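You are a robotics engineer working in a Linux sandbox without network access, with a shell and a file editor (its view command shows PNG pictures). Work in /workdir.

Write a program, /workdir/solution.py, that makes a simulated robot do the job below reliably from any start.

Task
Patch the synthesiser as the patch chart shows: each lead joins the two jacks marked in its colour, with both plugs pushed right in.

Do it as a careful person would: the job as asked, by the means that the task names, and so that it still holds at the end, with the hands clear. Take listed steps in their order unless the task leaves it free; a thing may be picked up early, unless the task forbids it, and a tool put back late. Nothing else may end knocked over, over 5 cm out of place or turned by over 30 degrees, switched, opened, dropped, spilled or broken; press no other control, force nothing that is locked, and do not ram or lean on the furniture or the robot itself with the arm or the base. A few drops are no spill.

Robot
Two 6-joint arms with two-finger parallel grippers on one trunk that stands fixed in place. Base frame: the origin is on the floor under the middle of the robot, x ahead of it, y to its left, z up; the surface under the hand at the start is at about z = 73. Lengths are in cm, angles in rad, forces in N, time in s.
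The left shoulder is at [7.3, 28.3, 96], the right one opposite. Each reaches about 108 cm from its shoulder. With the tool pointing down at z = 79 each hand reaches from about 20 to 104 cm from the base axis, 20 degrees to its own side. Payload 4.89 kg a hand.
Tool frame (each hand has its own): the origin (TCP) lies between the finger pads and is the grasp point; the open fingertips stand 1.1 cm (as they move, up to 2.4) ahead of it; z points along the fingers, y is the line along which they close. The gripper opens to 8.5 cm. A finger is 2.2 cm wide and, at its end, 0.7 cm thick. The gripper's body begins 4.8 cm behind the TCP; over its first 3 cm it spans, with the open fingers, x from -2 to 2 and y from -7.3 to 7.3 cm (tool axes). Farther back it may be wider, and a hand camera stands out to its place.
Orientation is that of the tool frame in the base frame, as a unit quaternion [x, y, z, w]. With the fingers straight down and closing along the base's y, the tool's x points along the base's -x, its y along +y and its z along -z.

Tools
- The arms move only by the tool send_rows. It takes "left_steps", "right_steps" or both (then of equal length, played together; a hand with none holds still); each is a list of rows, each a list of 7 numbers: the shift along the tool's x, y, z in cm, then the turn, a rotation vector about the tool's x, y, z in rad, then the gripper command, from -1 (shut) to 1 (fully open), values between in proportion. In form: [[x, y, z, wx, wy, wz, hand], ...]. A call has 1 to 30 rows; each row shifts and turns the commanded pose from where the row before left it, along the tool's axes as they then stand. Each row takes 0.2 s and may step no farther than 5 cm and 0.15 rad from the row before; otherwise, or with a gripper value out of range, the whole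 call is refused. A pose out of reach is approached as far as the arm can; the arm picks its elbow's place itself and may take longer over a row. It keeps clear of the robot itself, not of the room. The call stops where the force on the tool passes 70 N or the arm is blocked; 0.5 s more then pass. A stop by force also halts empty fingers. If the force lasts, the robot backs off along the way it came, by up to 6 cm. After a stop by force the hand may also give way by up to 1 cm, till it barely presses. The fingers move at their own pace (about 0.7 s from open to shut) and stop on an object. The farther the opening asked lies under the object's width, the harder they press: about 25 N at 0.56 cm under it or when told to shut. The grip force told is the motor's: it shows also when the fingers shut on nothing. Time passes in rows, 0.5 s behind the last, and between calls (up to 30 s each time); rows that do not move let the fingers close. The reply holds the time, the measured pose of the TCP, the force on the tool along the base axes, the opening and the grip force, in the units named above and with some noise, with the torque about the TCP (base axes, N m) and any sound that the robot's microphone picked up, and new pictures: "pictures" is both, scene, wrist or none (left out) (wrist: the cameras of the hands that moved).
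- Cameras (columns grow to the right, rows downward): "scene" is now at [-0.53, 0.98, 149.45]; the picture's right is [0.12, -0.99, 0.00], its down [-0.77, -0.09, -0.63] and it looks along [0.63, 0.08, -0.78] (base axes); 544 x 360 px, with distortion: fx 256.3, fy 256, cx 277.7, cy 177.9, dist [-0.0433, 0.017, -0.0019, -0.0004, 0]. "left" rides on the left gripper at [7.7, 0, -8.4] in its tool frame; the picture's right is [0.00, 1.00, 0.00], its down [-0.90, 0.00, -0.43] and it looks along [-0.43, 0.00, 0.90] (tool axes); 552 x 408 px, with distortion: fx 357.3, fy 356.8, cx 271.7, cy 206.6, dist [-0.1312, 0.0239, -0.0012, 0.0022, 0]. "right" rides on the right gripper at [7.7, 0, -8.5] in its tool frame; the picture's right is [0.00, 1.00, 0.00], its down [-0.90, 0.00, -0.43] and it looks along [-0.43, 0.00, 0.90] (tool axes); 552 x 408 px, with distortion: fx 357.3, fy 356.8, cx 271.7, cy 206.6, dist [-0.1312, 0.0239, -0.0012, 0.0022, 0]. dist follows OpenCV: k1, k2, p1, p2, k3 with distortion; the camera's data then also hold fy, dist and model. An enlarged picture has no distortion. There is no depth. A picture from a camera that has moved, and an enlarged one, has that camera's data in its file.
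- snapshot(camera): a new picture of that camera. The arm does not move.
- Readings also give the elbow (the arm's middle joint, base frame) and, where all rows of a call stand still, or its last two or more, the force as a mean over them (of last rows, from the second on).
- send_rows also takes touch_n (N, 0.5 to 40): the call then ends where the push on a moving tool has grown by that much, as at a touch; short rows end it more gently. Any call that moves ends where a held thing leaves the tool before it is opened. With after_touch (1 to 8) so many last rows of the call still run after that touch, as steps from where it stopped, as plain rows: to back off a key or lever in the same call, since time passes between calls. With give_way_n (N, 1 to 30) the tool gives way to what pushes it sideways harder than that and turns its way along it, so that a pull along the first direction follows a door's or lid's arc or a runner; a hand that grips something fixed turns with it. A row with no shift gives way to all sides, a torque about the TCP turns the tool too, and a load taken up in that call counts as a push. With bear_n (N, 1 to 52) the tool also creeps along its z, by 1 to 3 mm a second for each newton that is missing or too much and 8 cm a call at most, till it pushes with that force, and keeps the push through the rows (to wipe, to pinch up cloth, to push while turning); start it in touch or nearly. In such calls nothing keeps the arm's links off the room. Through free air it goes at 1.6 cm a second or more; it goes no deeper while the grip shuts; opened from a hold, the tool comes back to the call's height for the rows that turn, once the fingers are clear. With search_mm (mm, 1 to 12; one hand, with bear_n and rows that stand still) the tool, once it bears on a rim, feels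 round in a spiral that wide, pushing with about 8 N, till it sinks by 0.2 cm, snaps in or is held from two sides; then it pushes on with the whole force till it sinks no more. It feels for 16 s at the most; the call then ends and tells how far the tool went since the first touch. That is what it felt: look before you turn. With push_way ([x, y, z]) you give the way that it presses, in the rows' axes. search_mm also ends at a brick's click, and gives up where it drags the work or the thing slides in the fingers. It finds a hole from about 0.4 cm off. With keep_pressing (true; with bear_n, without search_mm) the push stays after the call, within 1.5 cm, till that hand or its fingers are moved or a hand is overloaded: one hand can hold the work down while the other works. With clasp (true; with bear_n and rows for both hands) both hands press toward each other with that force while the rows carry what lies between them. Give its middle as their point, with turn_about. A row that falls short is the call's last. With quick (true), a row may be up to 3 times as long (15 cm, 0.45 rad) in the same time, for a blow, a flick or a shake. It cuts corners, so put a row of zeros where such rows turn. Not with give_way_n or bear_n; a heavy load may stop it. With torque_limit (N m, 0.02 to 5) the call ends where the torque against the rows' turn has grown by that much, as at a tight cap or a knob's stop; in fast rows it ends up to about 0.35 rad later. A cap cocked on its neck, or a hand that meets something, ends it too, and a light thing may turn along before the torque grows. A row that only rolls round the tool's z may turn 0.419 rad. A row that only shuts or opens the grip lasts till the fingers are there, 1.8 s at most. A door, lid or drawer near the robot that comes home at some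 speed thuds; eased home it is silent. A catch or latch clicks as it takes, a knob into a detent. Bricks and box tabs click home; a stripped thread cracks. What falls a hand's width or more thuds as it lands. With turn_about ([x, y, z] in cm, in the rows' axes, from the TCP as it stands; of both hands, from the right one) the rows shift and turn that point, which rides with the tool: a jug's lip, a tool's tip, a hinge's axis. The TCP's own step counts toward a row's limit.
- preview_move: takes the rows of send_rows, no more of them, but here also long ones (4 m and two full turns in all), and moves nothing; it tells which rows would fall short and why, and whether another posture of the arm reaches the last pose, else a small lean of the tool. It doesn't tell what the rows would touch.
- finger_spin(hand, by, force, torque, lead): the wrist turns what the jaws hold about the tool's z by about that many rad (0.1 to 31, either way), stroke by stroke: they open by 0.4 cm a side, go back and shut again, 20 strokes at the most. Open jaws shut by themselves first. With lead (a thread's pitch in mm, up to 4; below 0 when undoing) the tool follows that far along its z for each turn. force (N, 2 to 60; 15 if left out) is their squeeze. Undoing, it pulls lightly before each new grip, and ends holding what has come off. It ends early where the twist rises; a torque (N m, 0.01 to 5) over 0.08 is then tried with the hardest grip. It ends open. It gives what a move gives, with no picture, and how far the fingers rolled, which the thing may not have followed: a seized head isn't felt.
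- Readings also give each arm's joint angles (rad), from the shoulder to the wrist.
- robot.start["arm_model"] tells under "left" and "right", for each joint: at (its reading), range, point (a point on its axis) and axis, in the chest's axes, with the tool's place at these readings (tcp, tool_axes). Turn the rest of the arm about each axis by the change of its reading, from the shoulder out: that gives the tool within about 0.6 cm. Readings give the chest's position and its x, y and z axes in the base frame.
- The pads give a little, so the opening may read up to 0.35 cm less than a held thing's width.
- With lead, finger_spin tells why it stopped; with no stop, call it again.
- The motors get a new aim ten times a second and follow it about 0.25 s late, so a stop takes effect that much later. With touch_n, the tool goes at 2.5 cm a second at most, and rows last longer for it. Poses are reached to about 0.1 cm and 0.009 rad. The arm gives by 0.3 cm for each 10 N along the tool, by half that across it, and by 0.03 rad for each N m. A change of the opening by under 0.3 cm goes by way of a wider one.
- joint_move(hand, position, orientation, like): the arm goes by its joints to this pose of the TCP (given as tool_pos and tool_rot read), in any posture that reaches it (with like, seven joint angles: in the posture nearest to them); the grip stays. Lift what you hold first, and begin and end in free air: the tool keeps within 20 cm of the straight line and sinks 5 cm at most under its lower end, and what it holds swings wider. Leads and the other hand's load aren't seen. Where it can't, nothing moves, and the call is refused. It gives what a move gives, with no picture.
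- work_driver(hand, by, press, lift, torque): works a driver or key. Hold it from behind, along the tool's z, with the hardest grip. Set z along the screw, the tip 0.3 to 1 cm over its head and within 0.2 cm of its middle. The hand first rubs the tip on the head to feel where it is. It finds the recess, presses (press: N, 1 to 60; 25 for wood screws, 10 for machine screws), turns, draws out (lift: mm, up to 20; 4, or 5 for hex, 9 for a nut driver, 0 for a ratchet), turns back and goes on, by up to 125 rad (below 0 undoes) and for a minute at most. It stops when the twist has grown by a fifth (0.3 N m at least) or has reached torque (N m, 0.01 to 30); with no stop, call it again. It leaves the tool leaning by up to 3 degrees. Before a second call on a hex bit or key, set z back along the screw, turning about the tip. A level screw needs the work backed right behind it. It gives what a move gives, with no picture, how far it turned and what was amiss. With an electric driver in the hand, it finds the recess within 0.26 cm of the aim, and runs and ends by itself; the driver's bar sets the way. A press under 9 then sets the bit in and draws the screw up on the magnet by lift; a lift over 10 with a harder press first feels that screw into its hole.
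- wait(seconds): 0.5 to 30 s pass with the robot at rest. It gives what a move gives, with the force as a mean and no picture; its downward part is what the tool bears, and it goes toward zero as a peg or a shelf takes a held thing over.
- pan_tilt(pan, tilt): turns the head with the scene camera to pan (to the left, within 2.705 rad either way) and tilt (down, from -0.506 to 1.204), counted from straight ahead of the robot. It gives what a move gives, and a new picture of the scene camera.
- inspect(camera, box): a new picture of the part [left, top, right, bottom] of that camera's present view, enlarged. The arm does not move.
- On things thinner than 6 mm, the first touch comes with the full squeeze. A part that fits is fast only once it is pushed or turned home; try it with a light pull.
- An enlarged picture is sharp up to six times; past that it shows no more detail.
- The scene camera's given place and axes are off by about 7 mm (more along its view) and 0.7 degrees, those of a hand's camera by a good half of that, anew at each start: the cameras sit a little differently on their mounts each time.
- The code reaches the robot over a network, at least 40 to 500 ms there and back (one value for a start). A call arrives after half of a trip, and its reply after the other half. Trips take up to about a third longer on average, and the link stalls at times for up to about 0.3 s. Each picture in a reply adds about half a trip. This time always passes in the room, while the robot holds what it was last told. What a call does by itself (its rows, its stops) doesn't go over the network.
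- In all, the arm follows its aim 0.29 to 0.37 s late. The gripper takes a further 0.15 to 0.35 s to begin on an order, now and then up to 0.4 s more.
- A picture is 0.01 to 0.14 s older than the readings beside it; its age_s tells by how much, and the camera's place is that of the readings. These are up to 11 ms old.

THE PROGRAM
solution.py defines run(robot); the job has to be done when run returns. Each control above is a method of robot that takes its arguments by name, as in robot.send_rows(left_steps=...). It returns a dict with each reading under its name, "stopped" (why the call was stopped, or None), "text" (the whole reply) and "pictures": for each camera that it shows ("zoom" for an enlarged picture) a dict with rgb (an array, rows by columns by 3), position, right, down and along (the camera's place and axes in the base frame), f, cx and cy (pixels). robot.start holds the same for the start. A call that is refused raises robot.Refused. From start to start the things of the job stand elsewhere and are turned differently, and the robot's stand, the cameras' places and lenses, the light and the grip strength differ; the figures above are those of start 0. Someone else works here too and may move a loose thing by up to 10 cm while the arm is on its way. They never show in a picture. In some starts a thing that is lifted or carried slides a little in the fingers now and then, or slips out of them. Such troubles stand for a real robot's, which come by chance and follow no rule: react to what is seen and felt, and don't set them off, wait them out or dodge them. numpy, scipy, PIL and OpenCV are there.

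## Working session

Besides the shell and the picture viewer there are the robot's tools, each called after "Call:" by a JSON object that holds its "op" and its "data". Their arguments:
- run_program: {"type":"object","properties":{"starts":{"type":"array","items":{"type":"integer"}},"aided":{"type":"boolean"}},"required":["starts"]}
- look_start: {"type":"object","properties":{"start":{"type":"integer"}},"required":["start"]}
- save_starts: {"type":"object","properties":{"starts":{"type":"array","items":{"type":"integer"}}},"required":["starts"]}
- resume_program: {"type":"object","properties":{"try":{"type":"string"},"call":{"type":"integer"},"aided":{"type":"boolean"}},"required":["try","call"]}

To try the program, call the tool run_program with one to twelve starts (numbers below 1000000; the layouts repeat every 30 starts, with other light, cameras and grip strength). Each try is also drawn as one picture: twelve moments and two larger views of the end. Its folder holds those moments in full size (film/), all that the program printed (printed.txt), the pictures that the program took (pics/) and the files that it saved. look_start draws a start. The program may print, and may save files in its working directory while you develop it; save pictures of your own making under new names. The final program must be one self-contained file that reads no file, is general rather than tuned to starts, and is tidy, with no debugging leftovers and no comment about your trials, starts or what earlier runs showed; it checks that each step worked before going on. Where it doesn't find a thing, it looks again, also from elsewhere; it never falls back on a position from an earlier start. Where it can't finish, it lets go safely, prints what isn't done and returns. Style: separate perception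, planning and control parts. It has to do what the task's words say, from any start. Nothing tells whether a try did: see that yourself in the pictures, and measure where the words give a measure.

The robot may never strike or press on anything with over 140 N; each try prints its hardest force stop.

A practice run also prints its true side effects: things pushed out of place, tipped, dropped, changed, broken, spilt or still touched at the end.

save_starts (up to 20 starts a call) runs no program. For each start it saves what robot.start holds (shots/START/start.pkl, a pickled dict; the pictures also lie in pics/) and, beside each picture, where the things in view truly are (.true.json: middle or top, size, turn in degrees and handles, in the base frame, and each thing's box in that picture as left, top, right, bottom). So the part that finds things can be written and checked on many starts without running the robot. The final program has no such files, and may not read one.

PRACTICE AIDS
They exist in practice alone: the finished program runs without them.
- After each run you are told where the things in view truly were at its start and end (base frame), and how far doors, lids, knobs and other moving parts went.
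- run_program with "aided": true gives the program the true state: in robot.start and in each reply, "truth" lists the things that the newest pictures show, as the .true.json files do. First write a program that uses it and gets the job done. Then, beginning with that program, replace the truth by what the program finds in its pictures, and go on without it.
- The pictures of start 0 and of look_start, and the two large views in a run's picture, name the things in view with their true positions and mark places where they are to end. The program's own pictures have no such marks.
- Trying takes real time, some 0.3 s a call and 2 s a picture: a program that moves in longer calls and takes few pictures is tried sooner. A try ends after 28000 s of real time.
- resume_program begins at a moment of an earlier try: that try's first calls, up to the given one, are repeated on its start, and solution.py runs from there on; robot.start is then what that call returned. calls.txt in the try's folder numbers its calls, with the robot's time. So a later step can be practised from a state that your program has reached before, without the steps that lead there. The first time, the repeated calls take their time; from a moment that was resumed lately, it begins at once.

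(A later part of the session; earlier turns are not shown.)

View /workdir/v/m.png

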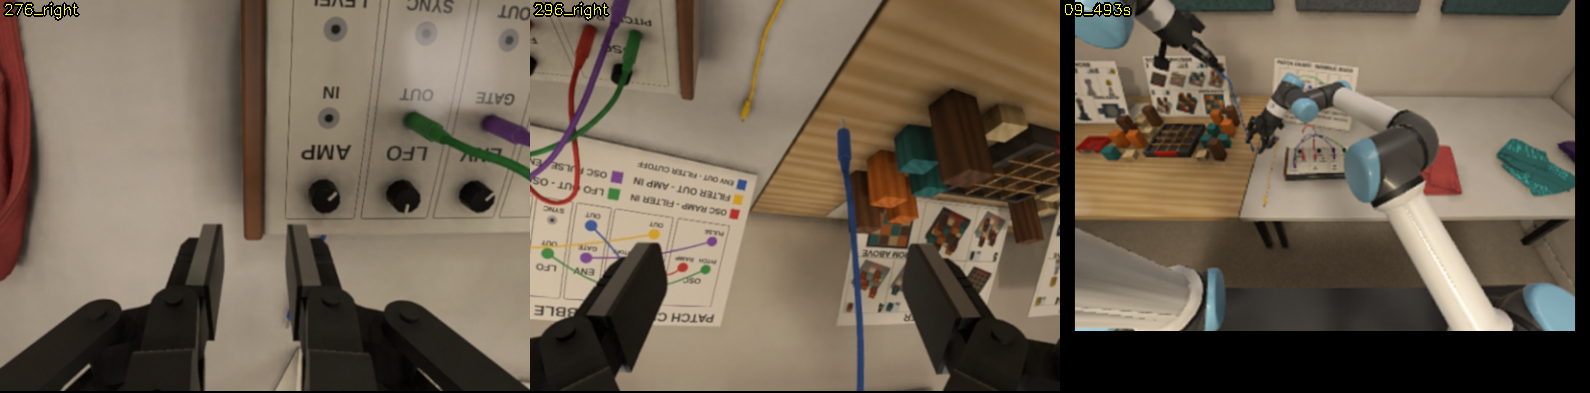

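Call:
{"op": "run_program", "data": {"starts": [69,75,76,77,78,79,80,81,82,83,84,85], "aided": false}}

```text
start 69: the program ran to its end; ended at 612 s after 355 calls; force stops 0; side effects: none; picture: runs/033_start69/film.png
truly, at the start (base frame, cm): red patch lead middle [55.7, 29.9, 73.2]; red patch plug middle [39.3, 29.4, 73.5], turned 95.0 degrees; red patch plug middle [72.1, 30.5, 73.5], turned -97.0 degrees; yellow patch lead middle [56.8, 22.8, 73.2]; yellow patch plug middle [40.5, 24.7, 73.5], turned -100.0 degrees; yellow patch plug middle [73.1, 21.1, 73.5], turned 85.0 degrees; blue patch lead middle [55.8, -15.7, 73.2]; blue patch plug middle [39.4, -16.9, 73.5], turned 97.0 degrees; blue patch plug middle [72.1, -14.6, 73.5], turned 132.0 degrees; green patch lead middle [56.7, -21.0, 73.2]; green patch plug middle [40.4, -20.6, 73.5], turned 83.0 degrees; green patch plug middle [73.1, -20.7, 73.5], turned -95.0 degrees; purple patch lead middle [66.5, -19.8, 73.5]; purple patch plug middle [50.9, -14.9, 73.5], turned -92.0 degrees; purple patch plug middle [82.5, -23.1, 73.5], turned 84.0 degrees; synthesiser oscillator knob middle [54.8, 14.2, 78.7], turned to 0.0 degrees (shut 0.0, open 280.0)
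truly, at the end (base frame, cm): red patch lead middle [54.2, 10.1, 86.7]; red patch plug middle [50.6, 12.4, 79.1], turned -98.0 degrees; red patch plug middle [50.6, 7.6, 79.1], turned -84.0 degrees; yellow patch lead middle [51.5, 0.3, 85.2]; yellow patch plug middle [50.8, -9.6, 79.1], turned -82.0 degrees; yellow patch plug middle [46.2, 7.6, 79.1], turned -128.0 degrees; blue patch lead middle [50.7, -2.0, 84.3]; blue patch plug middle [50.7, 4.2, 79.1], turned 81.0 degrees; blue patch plug middle [46.3, -0.4, 79.1], turned 133.0 degrees; green patch lead middle [52.7, 5.7, 85.3]; green patch plug middle [50.8, -5.0, 79.1], turned 114.0 degrees; green patch plug middle [50.5, 15.8, 79.1], turned 82.0 degrees; purple patch lead middle [49.7, 6.2, 83.7]; purple patch plug middle [46.1, 15.8, 79.1], turned 71.0 degrees; purple patch plug middle [50.7, -0.4, 79.1], turned 148.0 degrees; extra long block middle [61.8, 48.5, 78.2], turned -95.0 degrees
truly, parts that move: synthesiser oscillator knob turns from 0 (shut) to 280 (open) degrees: 0 at the start, 0 to 0 on the way, 0 at the end; synthesiser amplifier knob turns from 0 (shut) to 280 (open) degrees: 0 at the start, 0 to 0 on the way, 0 at the end; synthesiser filter knob turns from 0 (shut) to 280 (open) degrees: 140 at the start, 140 to 140 on the way, 140 at the end; synthesiser modulator knob turns from 0 (shut) to 280 (open) degrees: 140 at the start, 140 to 140 on the way, 140 at the end; synthesiser envelope knob turns from 0 (shut) to 280 (open) degrees: 0 at the start, 0 to 0 on the way, 0 at the end

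start 75: the program ran to its end; ended at 601 s after 395 calls; force stops 0; side effects: none; picture: runs/033_start75/film.png
truly, at the start (base frame, cm): red patch lead middle [78.6, 6.6, 73.2]; red patch plug middle [62.3, 5.1, 73.5], turned 97.0 degrees; red patch plug middle [94.9, 8.4, 73.5], turned -105.0 degrees; yellow patch lead middle [73.1, 11.4, 73.2]; yellow patch plug middle [56.7, 10.0, 73.5], turned -89.0 degrees; yellow patch plug middle [89.4, 12.9, 73.5], turned 96.0 degrees; blue patch lead middle [75.4, -18.0, 73.3]; blue patch plug middle [59.6, -22.2, 73.5], turned -81.0 degrees; blue patch plug middle [91.5, -14.3, 73.5], turned 102.0 degrees; green patch lead middle [74.4, -18.6, 73.3]; green patch plug middle [58.4, -15.6, 73.5], turned 84.0 degrees; green patch plug middle [90.6, -20.4, 73.5], turned -91.0 degrees; purple patch lead middle [75.7, -34.7, 73.2]; purple patch plug middle [59.3, -34.6, 73.5], turned -93.0 degrees; purple patch plug middle [92.1, -34.8, 73.5], turned 91.0 degrees; synthesiser amplifier knob middle [80.8, -20.4, 78.7], turned to 0.0 degrees (shut 0.0, open 280.0)
truly, at the end (base frame, cm): red patch lead middle [81.7, -0.3, 86.4]; red patch plug middle [77.9, -2.1, 79.1], turned 94.0 degrees; red patch plug middle [78.3, 2.7, 79.1], turned 80.0 degrees; yellow patch lead middle [77.7, -10.7, 85.6]; yellow patch plug middle [73.6, -1.8, 79.1], turned 87.0 degrees; yellow patch plug middle [76.7, -19.3, 79.1], turned 73.0 degrees; blue patch lead middle [73.9, -3.7, 83.6]; blue patch plug middle [77.7, -5.5, 79.1], turned -133.0 degrees; blue patch plug middle [72.9, -9.8, 79.1], turned -81.0 degrees; green patch lead middle [78.3, -4.7, 85.9]; green patch plug middle [78.5, 6.1, 79.1],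 turned -116.0 degrees; green patch plug middle [77.0, -14.7, 79.1], turned -84.0 degrees; purple patch lead middle [77.5, -1.5, 86.7]; purple patch plug middle [77.3, -10.1, 79.1], turned 98.0 degrees; purple patch plug middle [74.1, 6.4, 79.1], turned 73.0 degrees
truly, parts that move: synthesiser amplifier knob turns from 0 (shut) to 280 (open) degrees: 0 at the start, 0 to 0 on the way, 0 at the end; synthesiser oscillator knob turns from 0 (shut) to 280 (open) degrees: 0 at the start, 0 to 0 on the way, 0 at the end; synthesiser modulator knob turns from 0 (shut) to 280 (open) degrees: 140 at the start, 140 to 140 on the way, 140 at the end; synthesiser envelope knob turns from 0 (shut) to 280 (open) degrees: 0 at the start, 0 to 0 on the way, 0 at the end; synthesiser filter knob turns from 0 (shut) to 280 (open) degrees: 140 at the start, 140 to 140 on the way, 140 at the end

start 76: the program ran to its end; ended at 594 s after 383 calls; force stops 0; side effects: none; picture: runs/033_start76/film.png
truly, at the start (base frame, cm): red patch lead middle [56.5, 33.5, 73.2]; red patch plug middle [40.1, 33.7, 73.5], turned 93.0 degrees; red patch plug middle [72.9, 33.3, 73.5], turned -99.0 degrees; yellow patch lead middle [55.4, 25.1, 73.2]; yellow patch plug middle [39.1, 23.8, 73.5], turned -90.0 degrees; yellow patch plug middle [71.8, 26.5, 73.5], turned 96.0 degrees; blue patch lead middle [54.7, -10.0, 73.2]; blue patch plug middle [38.7, -6.6, 73.5], turned 81.0 degrees; blue patch plug middle [70.7, -13.5, 73.5], turned 122.0 degrees; green patch lead middle [56.3, -16.7, 73.2]; green patch plug middle [39.9, -16.7, 73.5], turned 92.0 degrees; green patch plug middle [72.7, -16.7, 73.5], turned -93.0 degrees; purple patch lead middle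 [56.1, -22.3, 73.2]; purple patch plug middle [39.7, -22.3, 73.5], turned -93.0 degrees; purple patch plug middle [72.5, -22.3, 73.5], turned 91.0 degrees; synthesiser oscillator knob middle [59.0, 20.2, 78.7], turned to 0.0 degrees (shut 0.0, open 280.0)
truly, at the end (base frame, cm): red patch lead middle [55.8, 20.1, 84.8]; red patch plug middle [55.7, 13.2, 79.1], turned -72.0 degrees; red patch plug middle [55.1, 17.9, 79.1], turned -126.0 degrees; yellow patch lead middle [55.5, 4.6, 86.8]; yellow patch plug middle [58.1, -3.8, 79.1], turned 118.0 degrees; yellow patch plug middle [51.4, 12.6, 79.1], turned 93.0 degrees; blue patch lead middle [56.0, 7.3, 87.9]; blue patch plug middle [56.2, 9.8, 79.1], turned -99.0 degrees; blue patch plug middle [52.5, 4.6, 79.1], turned -71.0 degrees; green patch lead middle [57.7, 11.5, 85.5]; green patch plug middle [57.5, 0.7, 79.1], turned 119.0 degrees; green patch plug middle [54.6, 21.3, 79.1], turned 82.0 degrees; purple patch lead middle [55.6, 14.1, 86.3]; purple patch plug middle [56.9, 5.3, 79.1], turned 128.0 degrees; purple patch plug middle [50.2, 20.7, 79.1], turned 99.0 degrees; extra long block middle [61.8, 53.5, 78.2], turned -95.0 degrees
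truly, parts that move: synthesiser oscillator knob turns from 0 (shut) to 280 (open) degrees: 0 at the start, 0 to 0 on the way, 0 at the end; synthesiser amplifier knob turns from 0 (shut) to 280 (open) degrees: 0 at the start, 0 to 0 on the way, 0 at the end; synthesiser modulator knob turns from 0 (shut) to 280 (open) degrees: 140 at the start, 140 to 140 on the way, 140 at the end; synthesiser envelope knob turns from 0 (shut) to 280 (open) degrees: 0 at the start, 0 to 0 on the way, 0 at the end; synthesiser filter knob turns from 0 (shut) to 280 (open) degrees: 140 at the start, 140 to 140 on the way, 140 at the end

start 77: the program ran to its end; ended at 595 s after 348 calls; force stops 0; side effects: none; picture: runs/033_start77/film.png
truly, at the start (base frame, cm): red patch lead middle [66.1, 31.6, 73.2]; red patch plug middle [49.7, 30.9, 73.5], turned 95.0 degrees; red patch plug middle [82.4, 32.3, 73.5], turned -97.0 degrees; yellow patch lead middle [59.2, 27.8, 73.2]; yellow patch plug middle [42.9, 30.1, 73.5], turned -102.0 degrees; yellow patch plug middle [75.4, 25.6, 73.5], turned 84.0 degrees; blue patch lead middle [57.2, -10.4, 73.2]; blue patch plug middle [41.1, -13.4, 73.5], turned 103.0 degrees; blue patch plug middle [73.4, -7.4, 73.5], turned -127.0 degrees; green patch lead middle [57.6, -17.0, 73.2]; green patch plug middle [41.2, -16.5, 73.5], turned 89.0 degrees; green patch plug middle [74.0, -17.7, 73.5], turned -95.0 degrees; purple patch lead middle [53.3, -21.2, 73.2]; purple patch plug middle [36.9, -21.4, 73.5], turned -92.0 degrees; purple patch plug middle [69.7, -20.9, 73.5], turned 92.0 degrees; synthesiser amplifier knob middle [55.6, -3.6, 78.7], turned to 0.0 degrees (shut 0.0, open 280.0)
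truly, at the end (base frame, cm): red patch lead middle [53.3, 15.8, 86.7]; red patch plug middle [49.5, 18.0, 79.1], turned -84.0 degrees; red patch plug middle [49.9, 13.2, 79.1], turned -86.0 degrees; yellow patch lead middle [50.3, 4.8, 86.3]; yellow patch plug middle [45.5, 12.9, 79.1], turned -90.0 degrees; yellow patch plug middle [51.3, -3.9, 79.1], turned -85.0 degrees; blue patch lead middle [51.0, 6.4, 86.7]; blue patch plug middle [46.1, 4.9, 79.1], turned 118.0 degrees; blue patch plug middle [50.1, 9.8, 79.1], turned 88.0 degrees; green patch lead middle [52.0, 11.5, 85.4]; green patch plug middle [50.9, 0.7, 79.1], turned 115.0 degrees; green patch plug middle [49.2, 21.4, 79.1], turned 100.0 degrees; purple patch lead middle [50.5, 14.3, 85.8]; purple patch plug middle [50.5, 5.3, 79.1], turned 98.0 degrees; purple patch plug middle [44.8, 21.0, 79.1], turned 109.0 degrees; extra long block middle [61.8, 53.5, 78.2], turned -95.0 degrees
truly, parts that move: synthesiser amplifier knob turns from 0 (shut) to 280 (open) degrees: 0 at the start, 0 to 0 on the way, 0 at the end; synthesiser oscillator knob turns from 0 (shut) to 280 (open) degrees: 0 at the start, 0 to 0 on the way, 0 at the end; synthesiser filter knob turns from 0 (shut) to 280 (open) degrees: 140 at the start, 140 to 140 on the way, 140 at the end; synthesiser modulator knob turns from 0 (shut) to 280 (open) degrees: 140 at the start, 140 to 140 on the way, 140 at the end; synthesiser envelope knob turns from 0 (shut) to 280 (open) degrees: 0 at the start, 0 to 0 on the way, 0 at the end

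start 78: the program ran to its end; ended at 661 s after 413 calls; force stops 0; side effects: none; picture: runs/033_start78/film.png
truly, at the start (base frame, cm): red patch lead middle [70.2, 36.0, 73.2]; red patch plug middle [53.8, 35.5, 73.5], turned 95.0 degrees; red patch plug middle [86.6, 36.5, 73.5], turned -97.0 degrees; yellow patch lead middle [60.2, 28.2, 73.3]; yellow patch plug middle [44.3, 24.3, 73.5], turned 106.0 degrees; yellow patch plug middle [76.1, 32.0, 73.5], turned -79.0 degrees; blue patch lead middle [62.3, -3.9, 73.2]; blue patch plug middle [45.9, -4.4, 73.5], turned 96.0 degrees; blue patch plug middle [78.7, -3.4, 73.5], turned 102.0 degrees; green patch lead middle [62.2, 0.8, 73.2]; green patch plug middle [45.8, 0.2, 73.5], turned 94.0 degrees; green patch plug middle [78.6, 1.4, 73.5], turned -90.0 degrees; purple patch lead middle [70.4, -18.4, 73.2]; purple patch plug middle [54.4, -14.9, 73.5], turned -105.0 degrees; purple patch plug middle [86.5, -21.7, 73.5], turned 80.0 degrees; synthesiser amplifier knob middle [66.8, 0.0, 78.7], turned to 0.0 degrees (shut 0.0, open 280.0)
truly, at the end (base frame, cm): red patch lead middle [66.3, 20.0, 87.1]; red patch plug middle [63.5, 22.1, 79.1], turned -110.0 degrees; red patch plug middle [63.3, 17.3, 79.1], turned -88.0 degrees; yellow patch lead middle [61.5, 8.8, 86.7]; yellow patch plug middle [62.6, 0.2, 79.1], turned 129.0 degrees; yellow patch plug middle [58.9, 17.5, 79.1], turned 64.0 degrees; blue patch lead middle [62.5, 11.8, 87.6]; blue patch plug middle [63.1, 13.9, 79.1], turned -113.0 degrees; blue patch plug middle [58.5, 9.5, 79.1], turned -165.0 degrees; green patch lead middle [64.3, 14.8, 85.8]; green patch plug middle [63.6, 25.5, 79.1], turned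 -116.0 degrees; green patch plug middle [62.8, 4.7, 79.1], turned -82.0 degrees; purple patch lead middle [63.3, 18.2, 86.4]; purple patch plug middle [63.0, 9.3, 79.1], turned 105.0 degrees; purple patch plug middle [59.2, 25.7, 79.1], turned 84.0 degrees; extra long block middle [66.8, 58.5, 78.2], turned -95.0 degrees
truly, parts that move: synthesiser amplifier knob turns from 0 (shut) to 280 (open) degrees: 0 at the start, 0 to 0 on the way, 0 at the end; synthesiser oscillator knob turns from 0 (shut) to 280 (open) degrees: 0 at the start, 0 to 0 on the way, 0 at the end; synthesiser filter knob turns from 0 (shut) to 280 (open) degrees: 140 at the start, 140 to 140 on the way, 140 at the end; synthesiser modulator knob turns from 0 (shut) to 280 (open) degrees: 140 at the start, 140 to 140 on the way, 140 at the end; synthesiser envelope knob turns from 0 (shut) to 280 (open) degrees: 0 at the start, 0 to 0 on the way, 0 at the end

start 79: the program ran to its end; ended at 609 s after 383 calls; force stops 0; side effects: none; picture: runs/033_start79/film.png
truly, at the start (base frame, cm): red patch lead middle [57.9, 24.7, 73.2]; red patch plug middle [41.6, 26.2, 73.5], turned 88.0 degrees; red patch plug middle [74.2, 23.2, 73.5], turned -105.0 degrees; yellow patch lead middle [65.0, 26.1, 73.2]; yellow patch plug middle [49.0, 29.6, 73.5], turned -106.0 degrees; yellow patch plug middle [81.0, 22.6, 73.5], turned 79.0 degrees; blue patch lead middle [60.4, -8.8, 73.2]; blue patch plug middle [44.1, -10.7, 73.5], turned 112.0 degrees; blue patch plug middle [76.7, -6.9, 73.5], turned -88.0 degrees; green patch lead middle [62.5, -20.2, 73.2]; green patch plug middle [46.4, -17.0, 73.5], turned 80.0 degrees; green patch plug middle [78.5, -23.4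, 73.5], turned -104.0 degrees; purple patch lead middle [67.0, -24.8, 73.2]; purple patch plug middle [51.1, -20.9, 73.5], turned -107.0 degrees; purple patch plug middle [83.0, -28.6, 73.5], turned 78.0 degrees; extra long block middle [66.8, 53.5, 78.2], turned -95.0 degrees
truly, at the end (base frame, cm): red patch lead middle [60.6, 13.6, 87.1]; red patch plug middle [57.6, 16.2, 79.1], turned -98.0 degrees; red patch plug middle [57.4, 11.4, 79.1], turned -94.0 degrees; yellow patch lead middle [57.6, 4.2, 85.3]; yellow patch plug middle [56.8, -5.8, 79.1], turned -83.0 degrees; yellow patch plug middle [53.0, 11.6, 79.1], turned -143.0 degrees; blue patch lead middle [53.2, 7.7, 86.0]; blue patch plug middle [57.3, 8.0, 79.1], turned -64.0 degrees; blue patch plug middle [52.7, 3.6, 79.1], turned -83.0 degrees; green patch lead middle [58.9, 9.4, 85.7]; green patch plug middle [57.0, -1.2, 79.1], turned 115.0 degrees; green patch plug middle [57.7, 19.6, 79.1], turned 72.0 degrees; purple patch lead middle [57.9, 12.5, 86.0]; purple patch plug middle [57.1, 3.4, 79.1], turned 110.0 degrees; purple patch plug middle [53.3, 19.8, 79.1], turned 81.0 degrees; extra long block middle [66.8, 53.5, 78.2], turned -95.0 degrees
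truly, parts that move: synthesiser amplifier knob turns from 0 (shut) to 280 (open) degrees: 0 at the start, 0 to 0 on the way, 0 at the end; synthesiser oscillator knob turns from 0 (shut) to 280 (open) degrees: 0 at the start, 0 to 0 on the way, 0 at the end; synthesiser modulator knob turns from 0 (shut) to 280 (open) degrees: 140 at the start, 140 to 140 on the way, 140 at the end; synthesiser filter knob turns from 0 (shut) to 280 (open) degrees: 140 at the start, 140 to 140 on the way, 140 at the end; synthesiser envelope knob turns from 0 (shut) to 280 (open) degrees: 0 at the start, 0 to 0 on the way, 0 at the end

start 80: the program ran to its end; ended at 648 s after 424 calls; force stops 0; side effects: none; picture: runs/033_start80/film.png
truly, at the start (base frame, cm): red patch lead middle [69.5, 25.1, 73.4]; red patch plug middle [53.5, 21.3, 73.6], turned 93.0 degrees; red patch plug middle [85.5, 28.5, 73.5], turned -79.0 degrees; yellow patch lead middle [54.7, 23.5, 73.2]; yellow patch plug middle [38.3, 24.1, 73.5], turned -98.0 degrees; yellow patch plug middle [71.1, 22.9, 73.5], turned 92.0 degrees; blue patch lead middle [55.6, -7.1, 73.3]; blue patch plug middle [39.4, -4.7, 73.5], turned 87.0 degrees; blue patch plug middle [71.8, -9.5, 73.5], turned 82.0 degrees; green patch lead middle [56.9, -8.6, 73.3]; green patch plug middle [41.3, -13.5, 73.5], turned -73.0 degrees; green patch plug middle [72.6, -3.8, 73.5], turned 106.0 degrees; purple patch lead middle [53.8, -29.7, 73.2]; purple patch plug middle [37.5, -31.8, 73.5], turned -84.0 degrees; purple patch plug middle [70.1, -27.8, 73.5], turned 99.0 degrees; synthesiser oscillator knob middle [62.0, 11.9, 78.7], turned to 0.0 degrees (shut 0.0, open 280.0)
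truly, at the end (base frame, cm): red patch lead middle [58.1, 11.5, 86.1]; red patch plug middle [57.4, 5.3, 79.1], turned -72.0 degrees; red patch plug middle [57.6, 10.1, 79.1], turned -162.0 degrees; yellow patch lead middle [56.3, -3.0, 86.5]; yellow patch plug middle [53.0, 5.5, 79.1], turned -19.0 degrees; yellow patch plug middle [56.7, -11.9, 79.1], turned -175.0 degrees; blue patch lead middle [56.3, 1.6, 87.4]; blue patch plug middle [57.3, 1.9, 79.1], turned -135.0 degrees; blue patch plug middle [52.7, -2.5, 79.1], turned -78.0 degrees; green patch lead middle [58.8, 2.6, 85.4]; green patch plug middle [57.8, 13.5, 79.1], turned -151.0 degrees; green patch plug middle [56.9, -7.3, 79.1], turned -68.0 degrees; purple patch lead middle [56.9, 5.9, 86.6]; purple patch plug middle [57.1, -2.7, 79.1], turned 111.0 degrees; purple patch plug middle [53.4, 13.7, 79.1], turned 70.0 degrees; extra long block middle [61.8, 48.5, 78.2], turned -95.0 degrees
truly, parts that move: synthesiser oscillator knob turns from 0 (shut) to 280 (open) degrees: 0 at the start, 0 to 0 on the way, 0 at the end; synthesiser amplifier knob turns from 0 (shut) to 280 (open) degrees: 0 at the start, 0 to 0 on the way, 0 at the end; synthesiser filter knob turns from 0 (shut) to 280 (open) degrees: 140 at the start, 140 to 140 on the way, 140 at the end; synthesiser modulator knob turns from 0 (shut) to 280 (open) degrees: 140 at the start, 140 to 140 on the way, 140 at the end; synthesiser envelope knob turns from 0 (shut) to 280 (open) degrees: 0 at the start, 0 to 0 on the way, 0 at the end
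blue lead: the move stopped: stopped in row 2 (right hand): the held thing left the tool; the commanded pose is now the measured one
blue lead: the move stopped: stopped in row 2 (right hand): the held thing left the tool; the commanded pose is now the measured one

start 81: the program ran to its end; ended at 541 s after 360 calls; force stops 0; side effects: none; picture: runs/033_start81/film.png
truly, at the start (base frame, cm): red patch lead middle [65.8, 19.3, 73.2]; red patch plug middle [49.4, 20.4, 73.5], turned 89.0 degrees; red patch plug middle [82.1, 18.1, 73.5], turned -103.0 degrees; yellow patch lead middle [70.2, 12.7, 73.2]; yellow patch plug middle [54.0, 15.5, 73.5], turned -103.0 degrees; yellow patch plug middle [86.4, 10.1, 73.5], turned 82.0 degrees; blue patch lead middle [74.9, -31.1, 73.2]; blue patch plug middle [58.5, -30.6, 73.5], turned 91.0 degrees; blue patch plug middle [91.3, -31.5, 73.5], turned -139.0 degrees; green patch lead middle [66.2, -25.9, 73.2]; green patch plug middle [50.0, -28.0, 73.5], turned 99.0 degrees; green patch plug middle [82.5, -23.8, 73.5], turned -85.0 degrees; purple patch lead middle [67.2, -36.8, 73.2]; purple patch plug middle [50.9, -35.0, 73.5], turned -99.0 degrees; purple patch plug middle [83.5, -38.6, 73.5], turned 85.0 degrees; synthesiser oscillator knob middle [60.7, 5.0, 78.7], turned to 0.0 degrees (shut 0.0, open 280.0)
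truly, at the end (base frame, cm): red patch lead middle [60.5, 0.7, 87.0]; red patch plug middle [56.8, 2.5, 79.1], turned -85.0 degrees; red patch plug middle [57.7, -2.2, 79.1], turned -75.0 degrees; yellow patch lead middle [59.2, -10.4, 86.2]; yellow patch plug middle [53.4, -3.1, 79.1], turned -95.0 degrees; yellow patch plug middle [61.0, -19.1, 79.1], turned -66.0 degrees; blue patch lead middle [59.8, -8.9, 86.6]; blue patch plug middle [54.9, -10.9, 79.1], turned 117.0 degrees; blue patch plug middle [58.4, -5.6, 79.1], turned 98.0 degrees; green patch lead middle [59.7, -3.8, 85.7]; green patch plug middle [60.1, -14.6, 79.1], turned 115.0 degrees; green patch plug middle [56.2, 5.8, 79.1], turned 87.0 degrees; purple patch lead middle [58.2, -1.2, 85.9]; purple patch plug middle [59.3, -10.1, 79.1], turned 119.0 degrees; purple patch plug middle [51.8, 5.0, 79.1], turned 88.0 degrees; extra long block middle [71.8, 38.5, 78.2], turned -95.0 degrees
truly, parts that move: synthesiser oscillator knob turns from 0 (shut) to 280 (open) degrees: 0 at the start, 0 to 0 on the way, 0 at the end; synthesiser modulator knob turns from 0 (shut) to 280 (open) degrees: 140 at the start, 140 to 140 on the way, 140 at the end; synthesiser amplifier knob turns from 0 (shut) to 280 (open) degrees: 0 at the start, 0 to 0 on the way, 0 at the end; synthesiser envelope knob turns from 0 (shut) to 280 (open) degrees: 0 at the start, 0 to 0 on the way, 0 at the end; synthesiser filter knob turns from 0 (shut) to 280 (open) degrees: 140 at the start, 140 to 140 on the way, 140 at the end

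start 82: the program ran to its end; ended at 626 s after 370 calls; force stops 0; side effects: none; picture: runs/033_start82/film.png
truly, at the start (base frame, cm): red patch lead middle [60.0, 33.3, 73.2]; red patch plug middle [43.6, 33.6, 73.5], turned 92.0 degrees; red patch plug middle [76.4, 33.0, 73.5], turned -100.0 degrees; yellow patch lead middle [63.0, 29.5, 73.2]; yellow patch plug middle [46.6, 29.5, 73.5], turned -94.0 degrees; yellow patch plug middle [79.4, 29.6, 73.5], turned 92.0 degrees; blue patch lead middle [60.7, -12.7, 73.2]; blue patch plug middle [44.4, -14.0, 73.5], turned 97.0 degrees; blue patch plug middle [77.1, -11.4, 73.5], turned -133.0 degrees; green patch lead middle [61.8, -16.2, 73.2]; green patch plug middle [45.4, -17.0, 73.5], turned 94.0 degrees; green patch plug middle [78.2, -15.5, 73.5], turned -90.0 degrees; purple patch lead middle [74.0, -20.7, 73.2]; purple patch plug middle [58.0, -24.1, 73.5], turned -81.0 degrees; purple patch plug middle [90.1, -17.2, 73.5], turned 104.0 degrees; synthesiser oscillator knob middle [62.8, 17.6, 78.7], turned to 0.0 degrees (shut 0.0, open 280.0)
truly, at the end (base frame, cm): red patch lead middle [60.1, 18.7, 83.7]; red patch plug middle [57.5, 12.1, 79.1], turned -87.0 degrees; red patch plug middle [58.3, 16.8, 79.1], turned -146.0 degrees; yellow patch lead middle [55.1, 3.8, 86.8]; yellow patch plug middle [53.1, 12.8, 79.1], turned -107.0 degrees; yellow patch plug middle [54.6, -4.9, 79.1], turned -89.0 degrees; blue patch lead middle [56.6, 6.8, 87.4]; blue patch plug middle [56.9, 8.7, 79.1], turned 83.0 degrees; blue patch plug middle [51.8, 4.9, 79.1], turned 59.0 degrees; green patch lead middle [58.9, 9.8, 85.6]; green patch plug middle [55.4, -0.3, 79.1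], turned 101.0 degrees; green patch plug middle [58.9, 20.2, 79.1], turned 61.0 degrees; purple patch lead middle [57.6, 13.0, 86.4]; purple patch plug middle [56.1, 4.2, 79.1], turned 87.0 degrees; purple patch plug middle [54.5, 20.9, 79.1], turned 96.0 degrees; extra long block middle [66.8, 53.5, 78.2], turned -95.0 degrees
truly, parts that move: synthesiser oscillator knob turns from 0 (shut) to 280 (open) degrees: 0 at the start, 0 to 0 on the way, 0 at the end; synthesiser amplifier knob turns from 0 (shut) to 280 (open) degrees: 0 at the start, 0 to 0 on the way, 0 at the end; synthesiser modulator knob turns from 0 (shut) to 280 (open) degrees: 140 at the start, 140 to 140 on the way, 140 at the end; synthesiser filter knob turns from 0 (shut) to 280 (open) degrees: 140 at the start, 140 to 140 on the way, 140 at the end; synthesiser envelope knob turns from 0 (shut) to 280 (open) degrees: 0 at the start, 0 to 0 on the way, 0 at the end
blue lead: the move stopped: stopped in row 12 (right hand): the held thing left the tool; the commanded pose is now the measured one

start 83: the program ran to its end; ended at 654 s after 398 calls; force stops 0; side effects: none; picture: runs/033_start83/film.png
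truly, at the start (base frame, cm): red patch lead middle [66.0, 30.3, 73.2]; red patch plug middle [49.6, 30.2, 73.5], turned 94.0 degrees; red patch plug middle [82.4, 30.4, 73.5], turned -98.0 degrees; yellow patch lead middle [64.5, 16.4, 73.2]; yellow patch plug middle [48.1, 16.3, 73.5], turned -93.0 degrees; yellow patch plug middle [80.9, 16.5, 73.5], turned 92.0 degrees; blue patch lead middle [68.2, -11.9, 73.2]; blue patch plug middle [51.9, -12.0, 73.5], turned 93.0 degrees; blue patch plug middle [84.7, -11.8, 73.5], turned -170.0 degrees; green patch lead middle [68.0, -16.1, 73.2]; green patch plug middle [51.6, -16.3, 73.5], turned 92.0 degrees; green patch plug middle [84.4, -16.1, 73.5], turned -92.0 degrees; purple patch lead middle [78.7, -25.9, 73.2]; purple patch plug middle [62.3, -26.4, 73.5], turned -91.0 degrees; purple patch plug middle [95.1, -25.2, 73.5], turned 94.0 degrees; red t-shirt middle [68.9, -44.7, 74.0]
truly, at the end (base frame, cm): red patch lead middle [68.7, 11.7, 86.9]; red patch plug middle [65.3, 14.2, 79.1], turned -93.0 degrees; red patch plug middle [65.5, 9.3, 79.1], turned -87.0 degrees; yellow patch lead middle [64.0, 0.7, 86.8]; yellow patch plug middle [66.1, -7.9, 79.1], turned 121.0 degrees; yellow patch plug middle [61.1, 9.2, 79.1], turned 71.0 degrees; blue patch lead middle [65.1, 3.2, 87.7]; blue patch plug middle [65.6, 5.9, 79.1], turned -112.0 degrees; blue patch plug middle [61.3, 1.2, 79.1], turned -163.0 degrees; green patch lead middle [67.3, 7.4, 85.6]; green patch plug middle [65.9, -3.3, 79.1], turned 114.0 degrees; green patch plug middle [65.2, 17.5, 79.1], turned 75.0 degrees; purple patch lead middle [65.3, 10.0, 86.5]; purple patch plug middle [65.8, 1.3, 79.1], turned 110.0 degrees; purple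 patch plug middle [60.8, 17.4, 79.1], turned 75.0 degrees; extra long block middle [71.8, 48.5, 78.2], turned -95.0 degrees
truly, parts that move: synthesiser amplifier knob turns from 0 (shut) to 280 (open) degrees: 0 at the start, 0 to 0 on the way, 0 at the end; synthesiser oscillator knob turns from 0 (shut) to 280 (open) degrees: 0 at the start, 0 to 0 on the way, 0 at the end; synthesiser modulator knob turns from 0 (shut) to 280 (open) degrees: 140 at the start, 140 to 140 on the way, 140 at the end; synthesiser filter knob turns from 0 (shut) to 280 (open) degrees: 140 at the start, 140 to 140 on the way, 140 at the end; synthesiser envelope knob turns from 0 (shut) to 280 (open) degrees: 0 at the start, 0 to 0 on the way, 0 at the end

start 84: the program ran to its end; ended at 541 s after 308 calls; force stops 0; side effects: none; picture: runs/033_start84/film.png
truly, at the start (base frame, cm): red patch lead middle [71.7, 29.4, 73.2]; red patch plug middle [55.3, 29.8, 73.5], turned 92.0 degrees; red patch plug middle [88.1, 29.0, 73.5], turned -100.0 degrees; yellow patch lead middle [62.2, 24.0, 73.2]; yellow patch plug middle [46.3, 28.1, 73.5], turned -108.0 degrees; yellow patch plug middle [78.1, 20.0, 73.5], turned 77.0 degrees; blue patch lead middle [58.2, -15.3, 73.2]; blue patch plug middle [41.9, -16.5, 73.5], turned 97.0 degrees; blue patch plug middle [74.6, -14.1, 73.5], turned -134.0 degrees; green patch lead middle [67.3, -18.4, 73.2]; green patch plug middle [50.9, -19.9, 73.5], turned 96.0 degrees; green patch plug middle [83.6, -17.0, 73.5], turned -88.0 degrees; purple patch lead middle [58.1, -31.0, 73.4]; purple patch plug middle [42.5, -36.2, 73.5], turned 90.0 degrees; purple patch plug middle [73.5, -25.3, 73.5], turned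 -72.0 degrees; synthesiser oscillator knob middle [61.3, 14.1, 78.7], turned to 0.0 degrees (shut 0.0, open 280.0)
truly, at the end (base frame, cm): red patch lead middle [61.2, 10.2, 86.1]; red patch plug middle [57.0, 12.4, 79.1], turned -100.0 degrees; red patch plug middle [57.1, 7.5, 79.1], turned -87.0 degrees; yellow patch lead middle [57.0, -0.8, 86.3]; yellow patch plug middle [52.7, 7.5, 79.1], turned -93.0 degrees; yellow patch plug middle [57.3, -9.7, 79.1], turned -79.0 degrees; blue patch lead middle [58.3, 0.5, 86.0]; blue patch plug middle [52.8, -0.5, 79.1], turned 106.0 degrees; blue patch plug middle [57.1, 4.2, 79.1], turned 91.0 degrees; green patch lead middle [59.2, 5.2, 85.0]; green patch plug middle [57.0, 15.7, 79.1], turned 82.0 degrees; green patch plug middle [57.3, -5.1, 79.1], turned 143.0 degrees; purple patch lead middle [54.0, -30.4, 73.4]; purple patch plug middle [40.9, -39.4, 73.5], turned 92.0 degrees; purple patch plug middle [61.9, -16.7, 73.5], turned -17.0 degrees; extra long block middle [66.8, 48.5, 78.2], turned -95.0 degrees
truly, parts that move: synthesiser oscillator knob turns from 0 (shut) to 280 (open) degrees: 0 at the start, 0 to 0 on the way, 0 at the end; synthesiser amplifier knob turns from 0 (shut) to 280 (open) degrees: 0 at the start, 0 to 0 on the way, 0 at the end; synthesiser modulator knob turns from 0 (shut) to 280 (open) degrees: 140 at the start, 140 to 140 on the way, 140 at the end; synthesiser filter knob turns from 0 (shut) to 280 (open) degrees: 140 at the start, 140 to 140 on the way, 140 at the end; synthesiser envelope knob turns from 0 (shut) to 280 (open) degrees: 0 at the start, 0 to 0 on the way, 0 at the end
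purple lead: it is caught in a cloth, which it would drag along
Not done: the purple lead from ENV GATE to OSC PULSE.

start 85: the program ran to its end; ended at 520 s after 314 calls; force stops 0; side effects: none; picture: runs/033_start85/film.png
truly, at the start (base frame, cm): red patch lead middle [75.0, 24.2, 73.2]; red patch plug middle [58.7, 23.8, 73.5], turned 95.0 degrees; red patch plug middle [91.4, 24.6, 73.5], turned -97.0 degrees; yellow patch lead middle [68.3, 8.8, 73.2]; yellow patch plug middle [52.1, 6.2, 73.5], turned -83.0 degrees; yellow patch plug middle [84.5, 11.4, 73.5], turned 101.0 degrees; blue patch lead middle [70.7, -19.6, 73.2]; blue patch plug middle [54.7, -23.1, 73.5], turned 105.0 degrees; blue patch plug middle [86.7, -16.2, 73.5], turned -169.0 degrees; green patch lead middle [69.6, -27.1, 73.2]; green patch plug middle [53.2, -26.9, 73.5], turned 90.0 degrees; green patch plug middle [86.0, -27.5, 73.5], turned -94.0 degrees; purple patch lead middle [67.5, -35.6, 73.3]; purple patch plug middle [51.5, -39.2, 73.5], turned 85.0 degrees; purple patch plug middle [83.4, -31.6, 73.5], turned -79.0 degrees; synthesiser oscillator knob middle [68.5, 9.2, 78.7], turned to 0.0 degrees (shut 0.0, open 280.0)
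truly, at the end (base frame, cm): red patch lead middle [68.1, 4.9, 86.4]; red patch plug middle [64.3, 7.2, 79.1], turned -101.0 degrees; red patch plug middle [64.3, 2.4, 79.1], turned -85.0 degrees; yellow patch lead middle [63.3, -5.6, 86.6]; yellow patch plug middle [64.3, -14.8, 79.1], turned 113.0 degrees; yellow patch plug middle [59.9, 2.4, 79.1], turned 88.0 degrees; blue patch lead middle [65.6, -4.9, 85.8]; blue patch plug middle [59.9, -5.6, 79.1], turned 118.0 degrees; blue patch plug middle [64.3, -1.0, 79.1], turned 84.0 degrees; green patch lead middle [66.4, 0.5, 85.2]; green patch plug middle [64.3, -10.2, 79.1], turned 110.0 degrees; green patch plug middle [64.2, 10.6, 79.1], turned 81.0 degrees; purple patch lead middle [64.3, -36.3, 73.3]; purple patch plug middle [48.4, -39.6, 73.5], turned -82.0 degrees; purple patch plug middle [79.0, -29.4, 73.5], turned 122.0 degrees; extra long block middle [76.8, 43.5, 78.2], turned -95.0 degrees
truly, parts that move: synthesiser oscillator knob turns from 0 (shut) to 280 (open) degrees: 0 at the start, 0 to 0 on the way, 0 at the end; synthesiser amplifier knob turns from 0 (shut) to 280 (open) degrees: 0 at the start, 0 to 0 on the way, 0 at the end; synthesiser modulator knob turns from 0 (shut) to 280 (open) degrees: 140 at the start, 140 to 140 on the way, 140 at the end; synthesiser envelope knob turns from 0 (shut) to 280 (open) degrees: 0 at the start, 0 to 0 on the way, 0 at the end; synthesiser filter knob turns from 0 (shut) to 280 (open) degrees: 140 at the start, 140 to 140 on the way, 140 at the end
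purple lead: it is caught in a cloth, which it would drag along
Not done: the purple lead from ENV GATE to OSC PULSE.
```

```bash
cd /workdir; for s in 80 82; do echo == $s; awk '{printf "%s:%s:%s ",$1,$2,substr($4,1,4)}' runs/033_start$s/calls.txt | tr ' ' '\n' | sed -n 195,295p | tr '\n' ' '; echo; ls runs/033_start$s/pics | grep png | grep -v zoom | sort -n | sed -n 30,62p | tr '\n' ' '; done; ls -d --full-time runs/033_*/film.png | awk '{print $7,$9}'
```

```text
== 80
195:306.8:insp 196:308.4:send 197:308.5:insp 198:310.1:send 199:311.9:send 200:312.8:send 201:313.7:send 202:314.6:send 203:316.3:send 204:317.5:send 205:321.3:send 206:321.3:snap 207:323.5:send 208:323.6:snap 209:323.9:insp 210:324.0:insp 211:325.7:send 212:326.5:send 213:327.4:send 214:328.3:send 215:330.0:send 216:332.2:send 217:332.3:insp 218:334.7:send 219:336.8:send 220:339.9:send 221:340.0:snap 222:342.2:send 223:342.2:snap 224:342.6:insp 225:342.7:insp 226:344.4:send 227:345.3:send 228:346.1:send 229:347.0:send 230:348.7:send 231:352.9:send 232:354.6:send 233:354.6:insp 234:356.7:send 235:358.7:send 236:362.4:send 237:362.5:snap 238:366.7:send 239:366.8:insp 240:368.2:send 241:370.4:send 242:371.6:send 243:372.6:send 244:374.4:send 245:374.5:snap 246:376.2:send 247:377.1:send 248:378.0:send 249:378.9:send 250:380.7:send 251:382.0:send 252:385.2:send 253:386.2:send 254:387.4:send 255:389.1:send 256:390.2:wait 257:392.1:send 258:392.1:snap 259:393.8:send 260:394.7:send 261:395.6:send 262:397.6:send 263:399.0:send 264:402.1:send 265:403.1:send 266:404.5:send 267:406.2:send 268:407.3:wait 269:409.1:send 270:409.2:snap 271:410.9:send 272:411.8:send 273:412.7:send 274:413.6:send 275:415.4:send 276:416.7:send 277:419.8:send 278:426.5:send 279:433.2:send 280:435.5:send 281:436.8:send 282:438.6:send 283:443.8:send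 284:447.5:send 285:449.3:send 286:450.5:send 287:452.4:send 288:457.5:send 289:461.2:send 290:461.2:snap 291:461.5:insp 292:462.9:wait 293:462.9:insp 294:464.7:send 295:464.8:insp 
241_right.png 243_right.png 257_left.png 259_left.png 274_right.png 283_right.png 297_right.png 309_right.png 332_right.png 347_left.png 359_left.png 361_left.png 375_right.png 377_right.png 389_left.png 402_right.png 416_left.png 429_right.png 431_right.png 443_left.png 445_left.png 460_left.png 471_right.png == 82
195:329.3:send 196:329.5:snap 197:331.9:send 198:332.1:snap 199:332.6:insp 200:332.9:insp 201:334.8:send 202:335.8:send 203:337.7:send 204:340.2:send 205:340.4:insp 206:342.4:send 207:344.7:send 208:348.5:send 209:348.7:snap 210:353.8:send 211:354.0:insp 212:355.9:send 213:358.0:send 214:359.5:send 215:360.6:send 216:362.7:send 217:362.9:snap 218:364.9:send 219:365.9:send 220:368.3:send 221:369.7:send 222:372.9:send 223:374.5:send 224:376.4:send 225:377.6:wait 226:378.7:send 227:380.8:send 228:381.0:snap 229:383.0:send 230:384.0:send 231:385.1:send 232:386.1:send 233:388.3:send 234:389.9:send 235:393.2:send 236:400.1:send 237:406.9:send 238:412.0:send 239:414.6:send 240:416.8:send 241:418.2:send 242:420.4:send 243:425.2:send 244:429.1:send 245:429.3:snap 246:429.7:insp 247:431.4:wait 248:431.6:insp 249:433.4:send 250:433.6:insp 251:435.7:send 252:437.8:send 253:438.8:send 254:440.7:send 255:444.8:send 256:446.6:send 257:447.9:send 258:450.4:send 259:450.6:snap 260:451.0:insp 261:452.6:wait 262:452.8:insp 263:454.6:send 264:455.0:insp 265:456.6:send 266:458.7:send 267:459.7:send 268:461.8:send 269:465.9:send 270:466.1:snap 271:468.5:send 272:468.7:snap 273:469.2:insp 274:469.5:insp 275:471.4:send 276:473.4:send 277:477.6:send 278:479.6:send 279:479.8:insp 280:481.8:send 281:484.0:send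 282:487.3:send 283:487.5:snap 284:490.0:send 285:490.2:snap 286:490.8:insp 287:491.1:insp 288:493.0:send 289:494.9:send 290:497.3:send 291:497.5:insp 292:499.5:send 293:501.8:send 294:505.6:send 295:505.8:snap 
218_right.png 231_left.png 233_left.png 245_right.png 253_right.png 265_right.png 284_right.png 299_left.png 311_left.png 313_left.png 325_right.png 327_right.png 337_left.png 349_right.png 363_left.png 374_right.png 376_right.png 387_left.png 389_left.png 404_left.png 415_right.png 00:00:00.000000000 runs/033_start69/film.png
00:00:00.000000000 runs/033_start75/film.png
00:00:00.000000000 runs/033_start76/film.png
00:00:00.000000000 runs/033_start77/film.png
00:00:00.000000000 runs/033_start78/film.png
00:00:00.000000000 runs/033_start79/film.png
00:00:00.000000000 runs/033_start80/film.png
00:00:00.000000000 runs/033_start81/film.png
00:00:00.000000000 runs/033_start82/film.png
00:00:00.000000000 runs/033_start83/film.png
00:00:00.000000000 runs/033_start84/film.png
00:00:00.000000000 runs/033_start85/film.png
```

```bash
cd /workdir && for r in 026_start48 026_start56; do echo == $r; grep -B7 -A3 "left the tool" runs/$r/trace.txt | grep -v "snapshot\|!!" | cut -c1-170; done; echo; for r in runs/026_* runs/031_*; do grep -A1 "grip_cheek 1 .*g1\.[0-4]" $r/trace.txt | grep -v "^--" | cut -c14-110 | paste - - | sed "s/^/${r:5} /; s/  */ /g"; done
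```

```text
== 026_start48
[243  363.7]    draw_out 12 R [65.67, -2.34, 85.03] F[1.5, -6.4, -10.7] g1.19 
[244  370.4]    draw_out 30 L [46.54, -0.05, 90.2] F[0.0, -0.7, -0.5] g1.02 
[245  377.0]    draw_out 30 L [47.23, 4.62, 104.49] F[-0.1, 0.2, -1.1] g1.02 
[246  379.6]    draw_out 18 L [47.55, 5.69, 108.3] F[0.0, 0.2, 0.1] g1.02 stopped in row 10 (left hand): TOUCH
[247  380.9]    draw_out 3 L [47.46, 5.71, 104.22] F[0.3, -0.7, 0.2] g1.02 
[248  383.1]    draw_out 8 R [65.66, -0.9, 88.51] F[-2.4, 1.3, -13.9] g1.19 
[249  388.1]    draw_out 22 L [41.1, 7.26, 112.81] F[0.1, -0.4, -0.7] g1.02 
[250  392.6]    set_down 16 R [65.74, -3.59, 82.04] F[-0.2, -0.8, 0.3] g0.0 stopped in row 16 (right hand): the held thing left the tool
[251  394.0]    leave_cheek 1 R [65.76, -3.6, 81.93] F[0.4, 0.5, -0.5] g2.42 
[252  395.9]    leave_cheek 6 R [66.49, -12.15, 99.81] F[0.0, 0.0, -0.7] g2.42 
[253  396.9]    attempt wait {'seconds': 0.5}
[253  396.9] > take_loose_plug blue right
[254  401.7]    hang_lead 21 L [56.21, 43.38, 121.35] F[-0.2, 0.0, 0.8] g1.02 
--
[347  528.0]    draw_out 12 L [66.62, 27.88, 85.04] F[1.6, 5.4, -11.0] g1.18 
[348  534.7]    draw_out 30 R [45.54, 19.62, 89.91] F[-0.8, -0.3, -0.9] g0.98 
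[349  541.3]    draw_out 30 R [46.76, 15.07, 103.95] F[0.8, 0.0, -0.8] g0.98 
[350  544.0]    draw_out 19 R [47.24, 13.71, 107.6] F[1.4, 1.0, -5.9] g0.98 stopped in row 11 (right hand): TOUCH
[351  545.3]    draw_out 3 R [47.16, 13.67, 103.63] F[0.1, -0.6, 0.3] g0.98 
[352  547.5]    draw_out 8 L [66.7, 26.54, 88.45] F[-0.3, -4.1, -15.5] g1.18 
[353  552.8]    draw_out 23 R [41.52, 17.37, 113.08] F[0.1, 0.2, -0.4] g0.98 
[354  556.7]    set_down 16 L [66.98, 29.01, 82.42] F[1.0, -0.4, -0.4] g0.0 stopped in row 16 (left hand): the held thing left the tool
[355  558.1]    leave_cheek 1 L [66.99, 29.02, 82.37] F[-1.3, 0.4, -0.5] g2.4 
[356  559.7]    leave_cheek 5 L [68.42, 37.56, 100.21] F[0.5, 0.3, 0.4] g2.4 
[357  560.8]    attempt wait {'seconds': 0.5}
[357  560.8] > take_loose_plug yellow left
[358  565.6]    hang_lead 21 R [57.95, -17.18, 120.64] F[1.6, -0.8, 0.2] g0.98 
== 026_start56
[300  476.1] track True 0.07 [68.53 -0.03 77.94] -4.93
[301  478.1]    grip_cheek 4 L [73.34, 16.28, 81.03] F[0.4, 0.0, 0.4] g2.36 
[302  479.0]    settle 1 L [73.55, 16.29, 81.27] F[-0.2, 0.0, 0.9] g2.36 
[303  479.9]    settle 1 L [73.44, 16.19, 81.24] F[0.5, 0.8, -0.4] g2.36 
[304  482.2]    grip_cheek 6 L [73.37, 16.17, 80.42] F[-1.0, 0.1, 0.8] g2.36 stopped in row 6 (left hand): TOUCH
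[305  483.7]    grip_cheek 1 L [73.34, 16.02, 80.42] F[-0.5, -3.4, 2.4] g1.22 
[306  487.1]    draw_out 12 L [73.35, 14.7, 85.58] F[0.7, 0.2, -0.1] g0.01 stopped in row 12 (left hand): the held thing left the tool
[307  488.5]    leave_cheek 1 L [73.35, 14.7, 85.58] F[0.4, -0.5, 0.3] g2.39 
[308  490.2]    leave_cheek 5 L [75.76, 24.48, 99.96] F[0.5, 0.1, -0.6] g2.39 
[309  491.4]    attempt wait {'seconds': 0.5}
[309  491.4] > draw_out yellow
[310  492.3]    draw_out 1 R [50.94, 10.73, 75.93] F[0.1, 0.0, -0.1] g1.01 

026_start41 grip_cheek 1 L [66.2, 25.75, 80.42] F[0.1, -7.3, 3.7] g1.18 	 draw_out 12 L [66.25, 24.35, 85.33] F[0.3, -4.4, -13.5] g1.18 
026_start41 grip_cheek 1 L [66.26, 25.96, 80.44] F[-0.3, -6.1, -0.2] g1.22 	 draw_out 12 L [66.28, 24.69, 84.98] F[0.1, -7.0, -14.7] g1.22 
026_start48 grip_cheek 1 R [65.68, -3.92, 80.44] F[-0.2, -1.8, 2.9] g1.22 	 draw_out 12 R [65.66, -2.47, 84.95] F[1.1, -6.0, -11.1] g1.22 
026_start48 grip_cheek 1 R [65.64, -3.85, 80.43] F[-0.8, -4.3, 2.7] g1.19 	 draw_out 12 R [65.67, -2.34, 85.03] F[1.5, -6.4, -10.7] g1.19 
026_start48 grip_cheek 1 L [66.73, 29.42, 80.44] F[1.0, 1.2, 2.2] g1.18 	 draw_out 12 L [66.62, 27.88, 85.04] F[1.6, 5.4, -11.0] g1.18 
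026_start55 grip_cheek 1 L [67.58, 14.72, 80.43] F[-0.5, -0.6, 2.0] g1.21 	 draw_out 12 L [67.47, 13.09, 85.62] F[-0.1, -2.7, -13.8] g1.21 
026_start56 grip_cheek 1 R [70.47, -17.23, 80.44] F[-0.6, -3.5, 3.5] g1.18 	 draw_out 12 R [70.68, -15.75, 84.97] F[0.8, -5.7, -11.7] g1.18 
026_start56 grip_cheek 1 L [73.34, 16.02, 80.42] F[-0.5, -3.4, 2.4] g1.22 	 draw_out 12 L [73.35, 14.7, 85.58] F[0.7, 0.2, -0.1] g0.01 stopped in row 12 (left hand): the 
026_start56 grip_cheek 1 L [73.48, 16.04, 80.41] F[1.0, -5.7, -0.6] g1.19 	 draw_out 12 L [73.18, 14.48, 85.45] F[-2.7, -6.2, -14.6] g1.19 
026_start57 grip_cheek 1 L [68.85, 14.77, 80.43] F[0.8, -5.7, 1.6] g1.21 	 draw_out 12 L [68.62, 13.25, 85.53] F[-2.0, -2.7, -14.4] g1.21 
031_start33 grip_cheek 1 R [73.05, -18.7, 80.45] F[-1.5, -1.7, 0.9] g1.2 	 draw_out 12 R [73.29, -17.18, 85.14] F[-1.0, -7.1, -11.1] g1.2 
031_start35 grip_cheek 1 R [54.28, -14.34, 80.42] F[-1.0, -8.7, 1.8] g1.21 	 draw_out 12 R [54.58, -12.55, 85.12] F[1.1, -7.7, -10.6] g1.21 
031_start35 grip_cheek 1 L [58.63, 18.93, 80.42] F[-0.2, -6.7, 1.5] g1.22 	 draw_out 12 L [58.16, 17.53, 85.46] F[-1.8, -6.5, -15.1] g1.22 
031_start36 grip_cheek 1 L [66.39, 21.66, 80.44] F[-0.9, -3.2, 2.6] g1.2 	 draw_out 12 L [66.45, 20.12, 85.43] F[0.6, -3.5, -13.8] g1.2 
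031_start36 grip_cheek 1 L [66.36, 21.81, 80.44] F[-0.2, -4.0, 0.4] g1.2 	 draw_out 12 L [66.3, 20.27, 85.57] F[0.6, -4.3, -14.6] g1.2 
031_start50 grip_cheek 1 R [60.29, -15.71, 80.46] F[-0.6, -3.9, 1.7] g1.21 	 draw_out 12 R [60.31, -14.02, 85.29] F[2.5, -7.2, -10.1] g1.21 
031_start50 grip_cheek 1 R [60.1, -15.56, 80.42] F[-0.9, -3.9, 3.9] g1.18 	 draw_out 12 R [60.2, -14.05, 85.04] F[2.2, -5.7, -10.6] g1.18 
031_start55 grip_cheek 1 L [67.62, 14.72, 80.42] F[0.2, -3.2, 1.8] g1.21 	 draw_out 12 L [67.45, 13.13, 85.58] F[0.2, -3.0, -14.1] g1.21 
```

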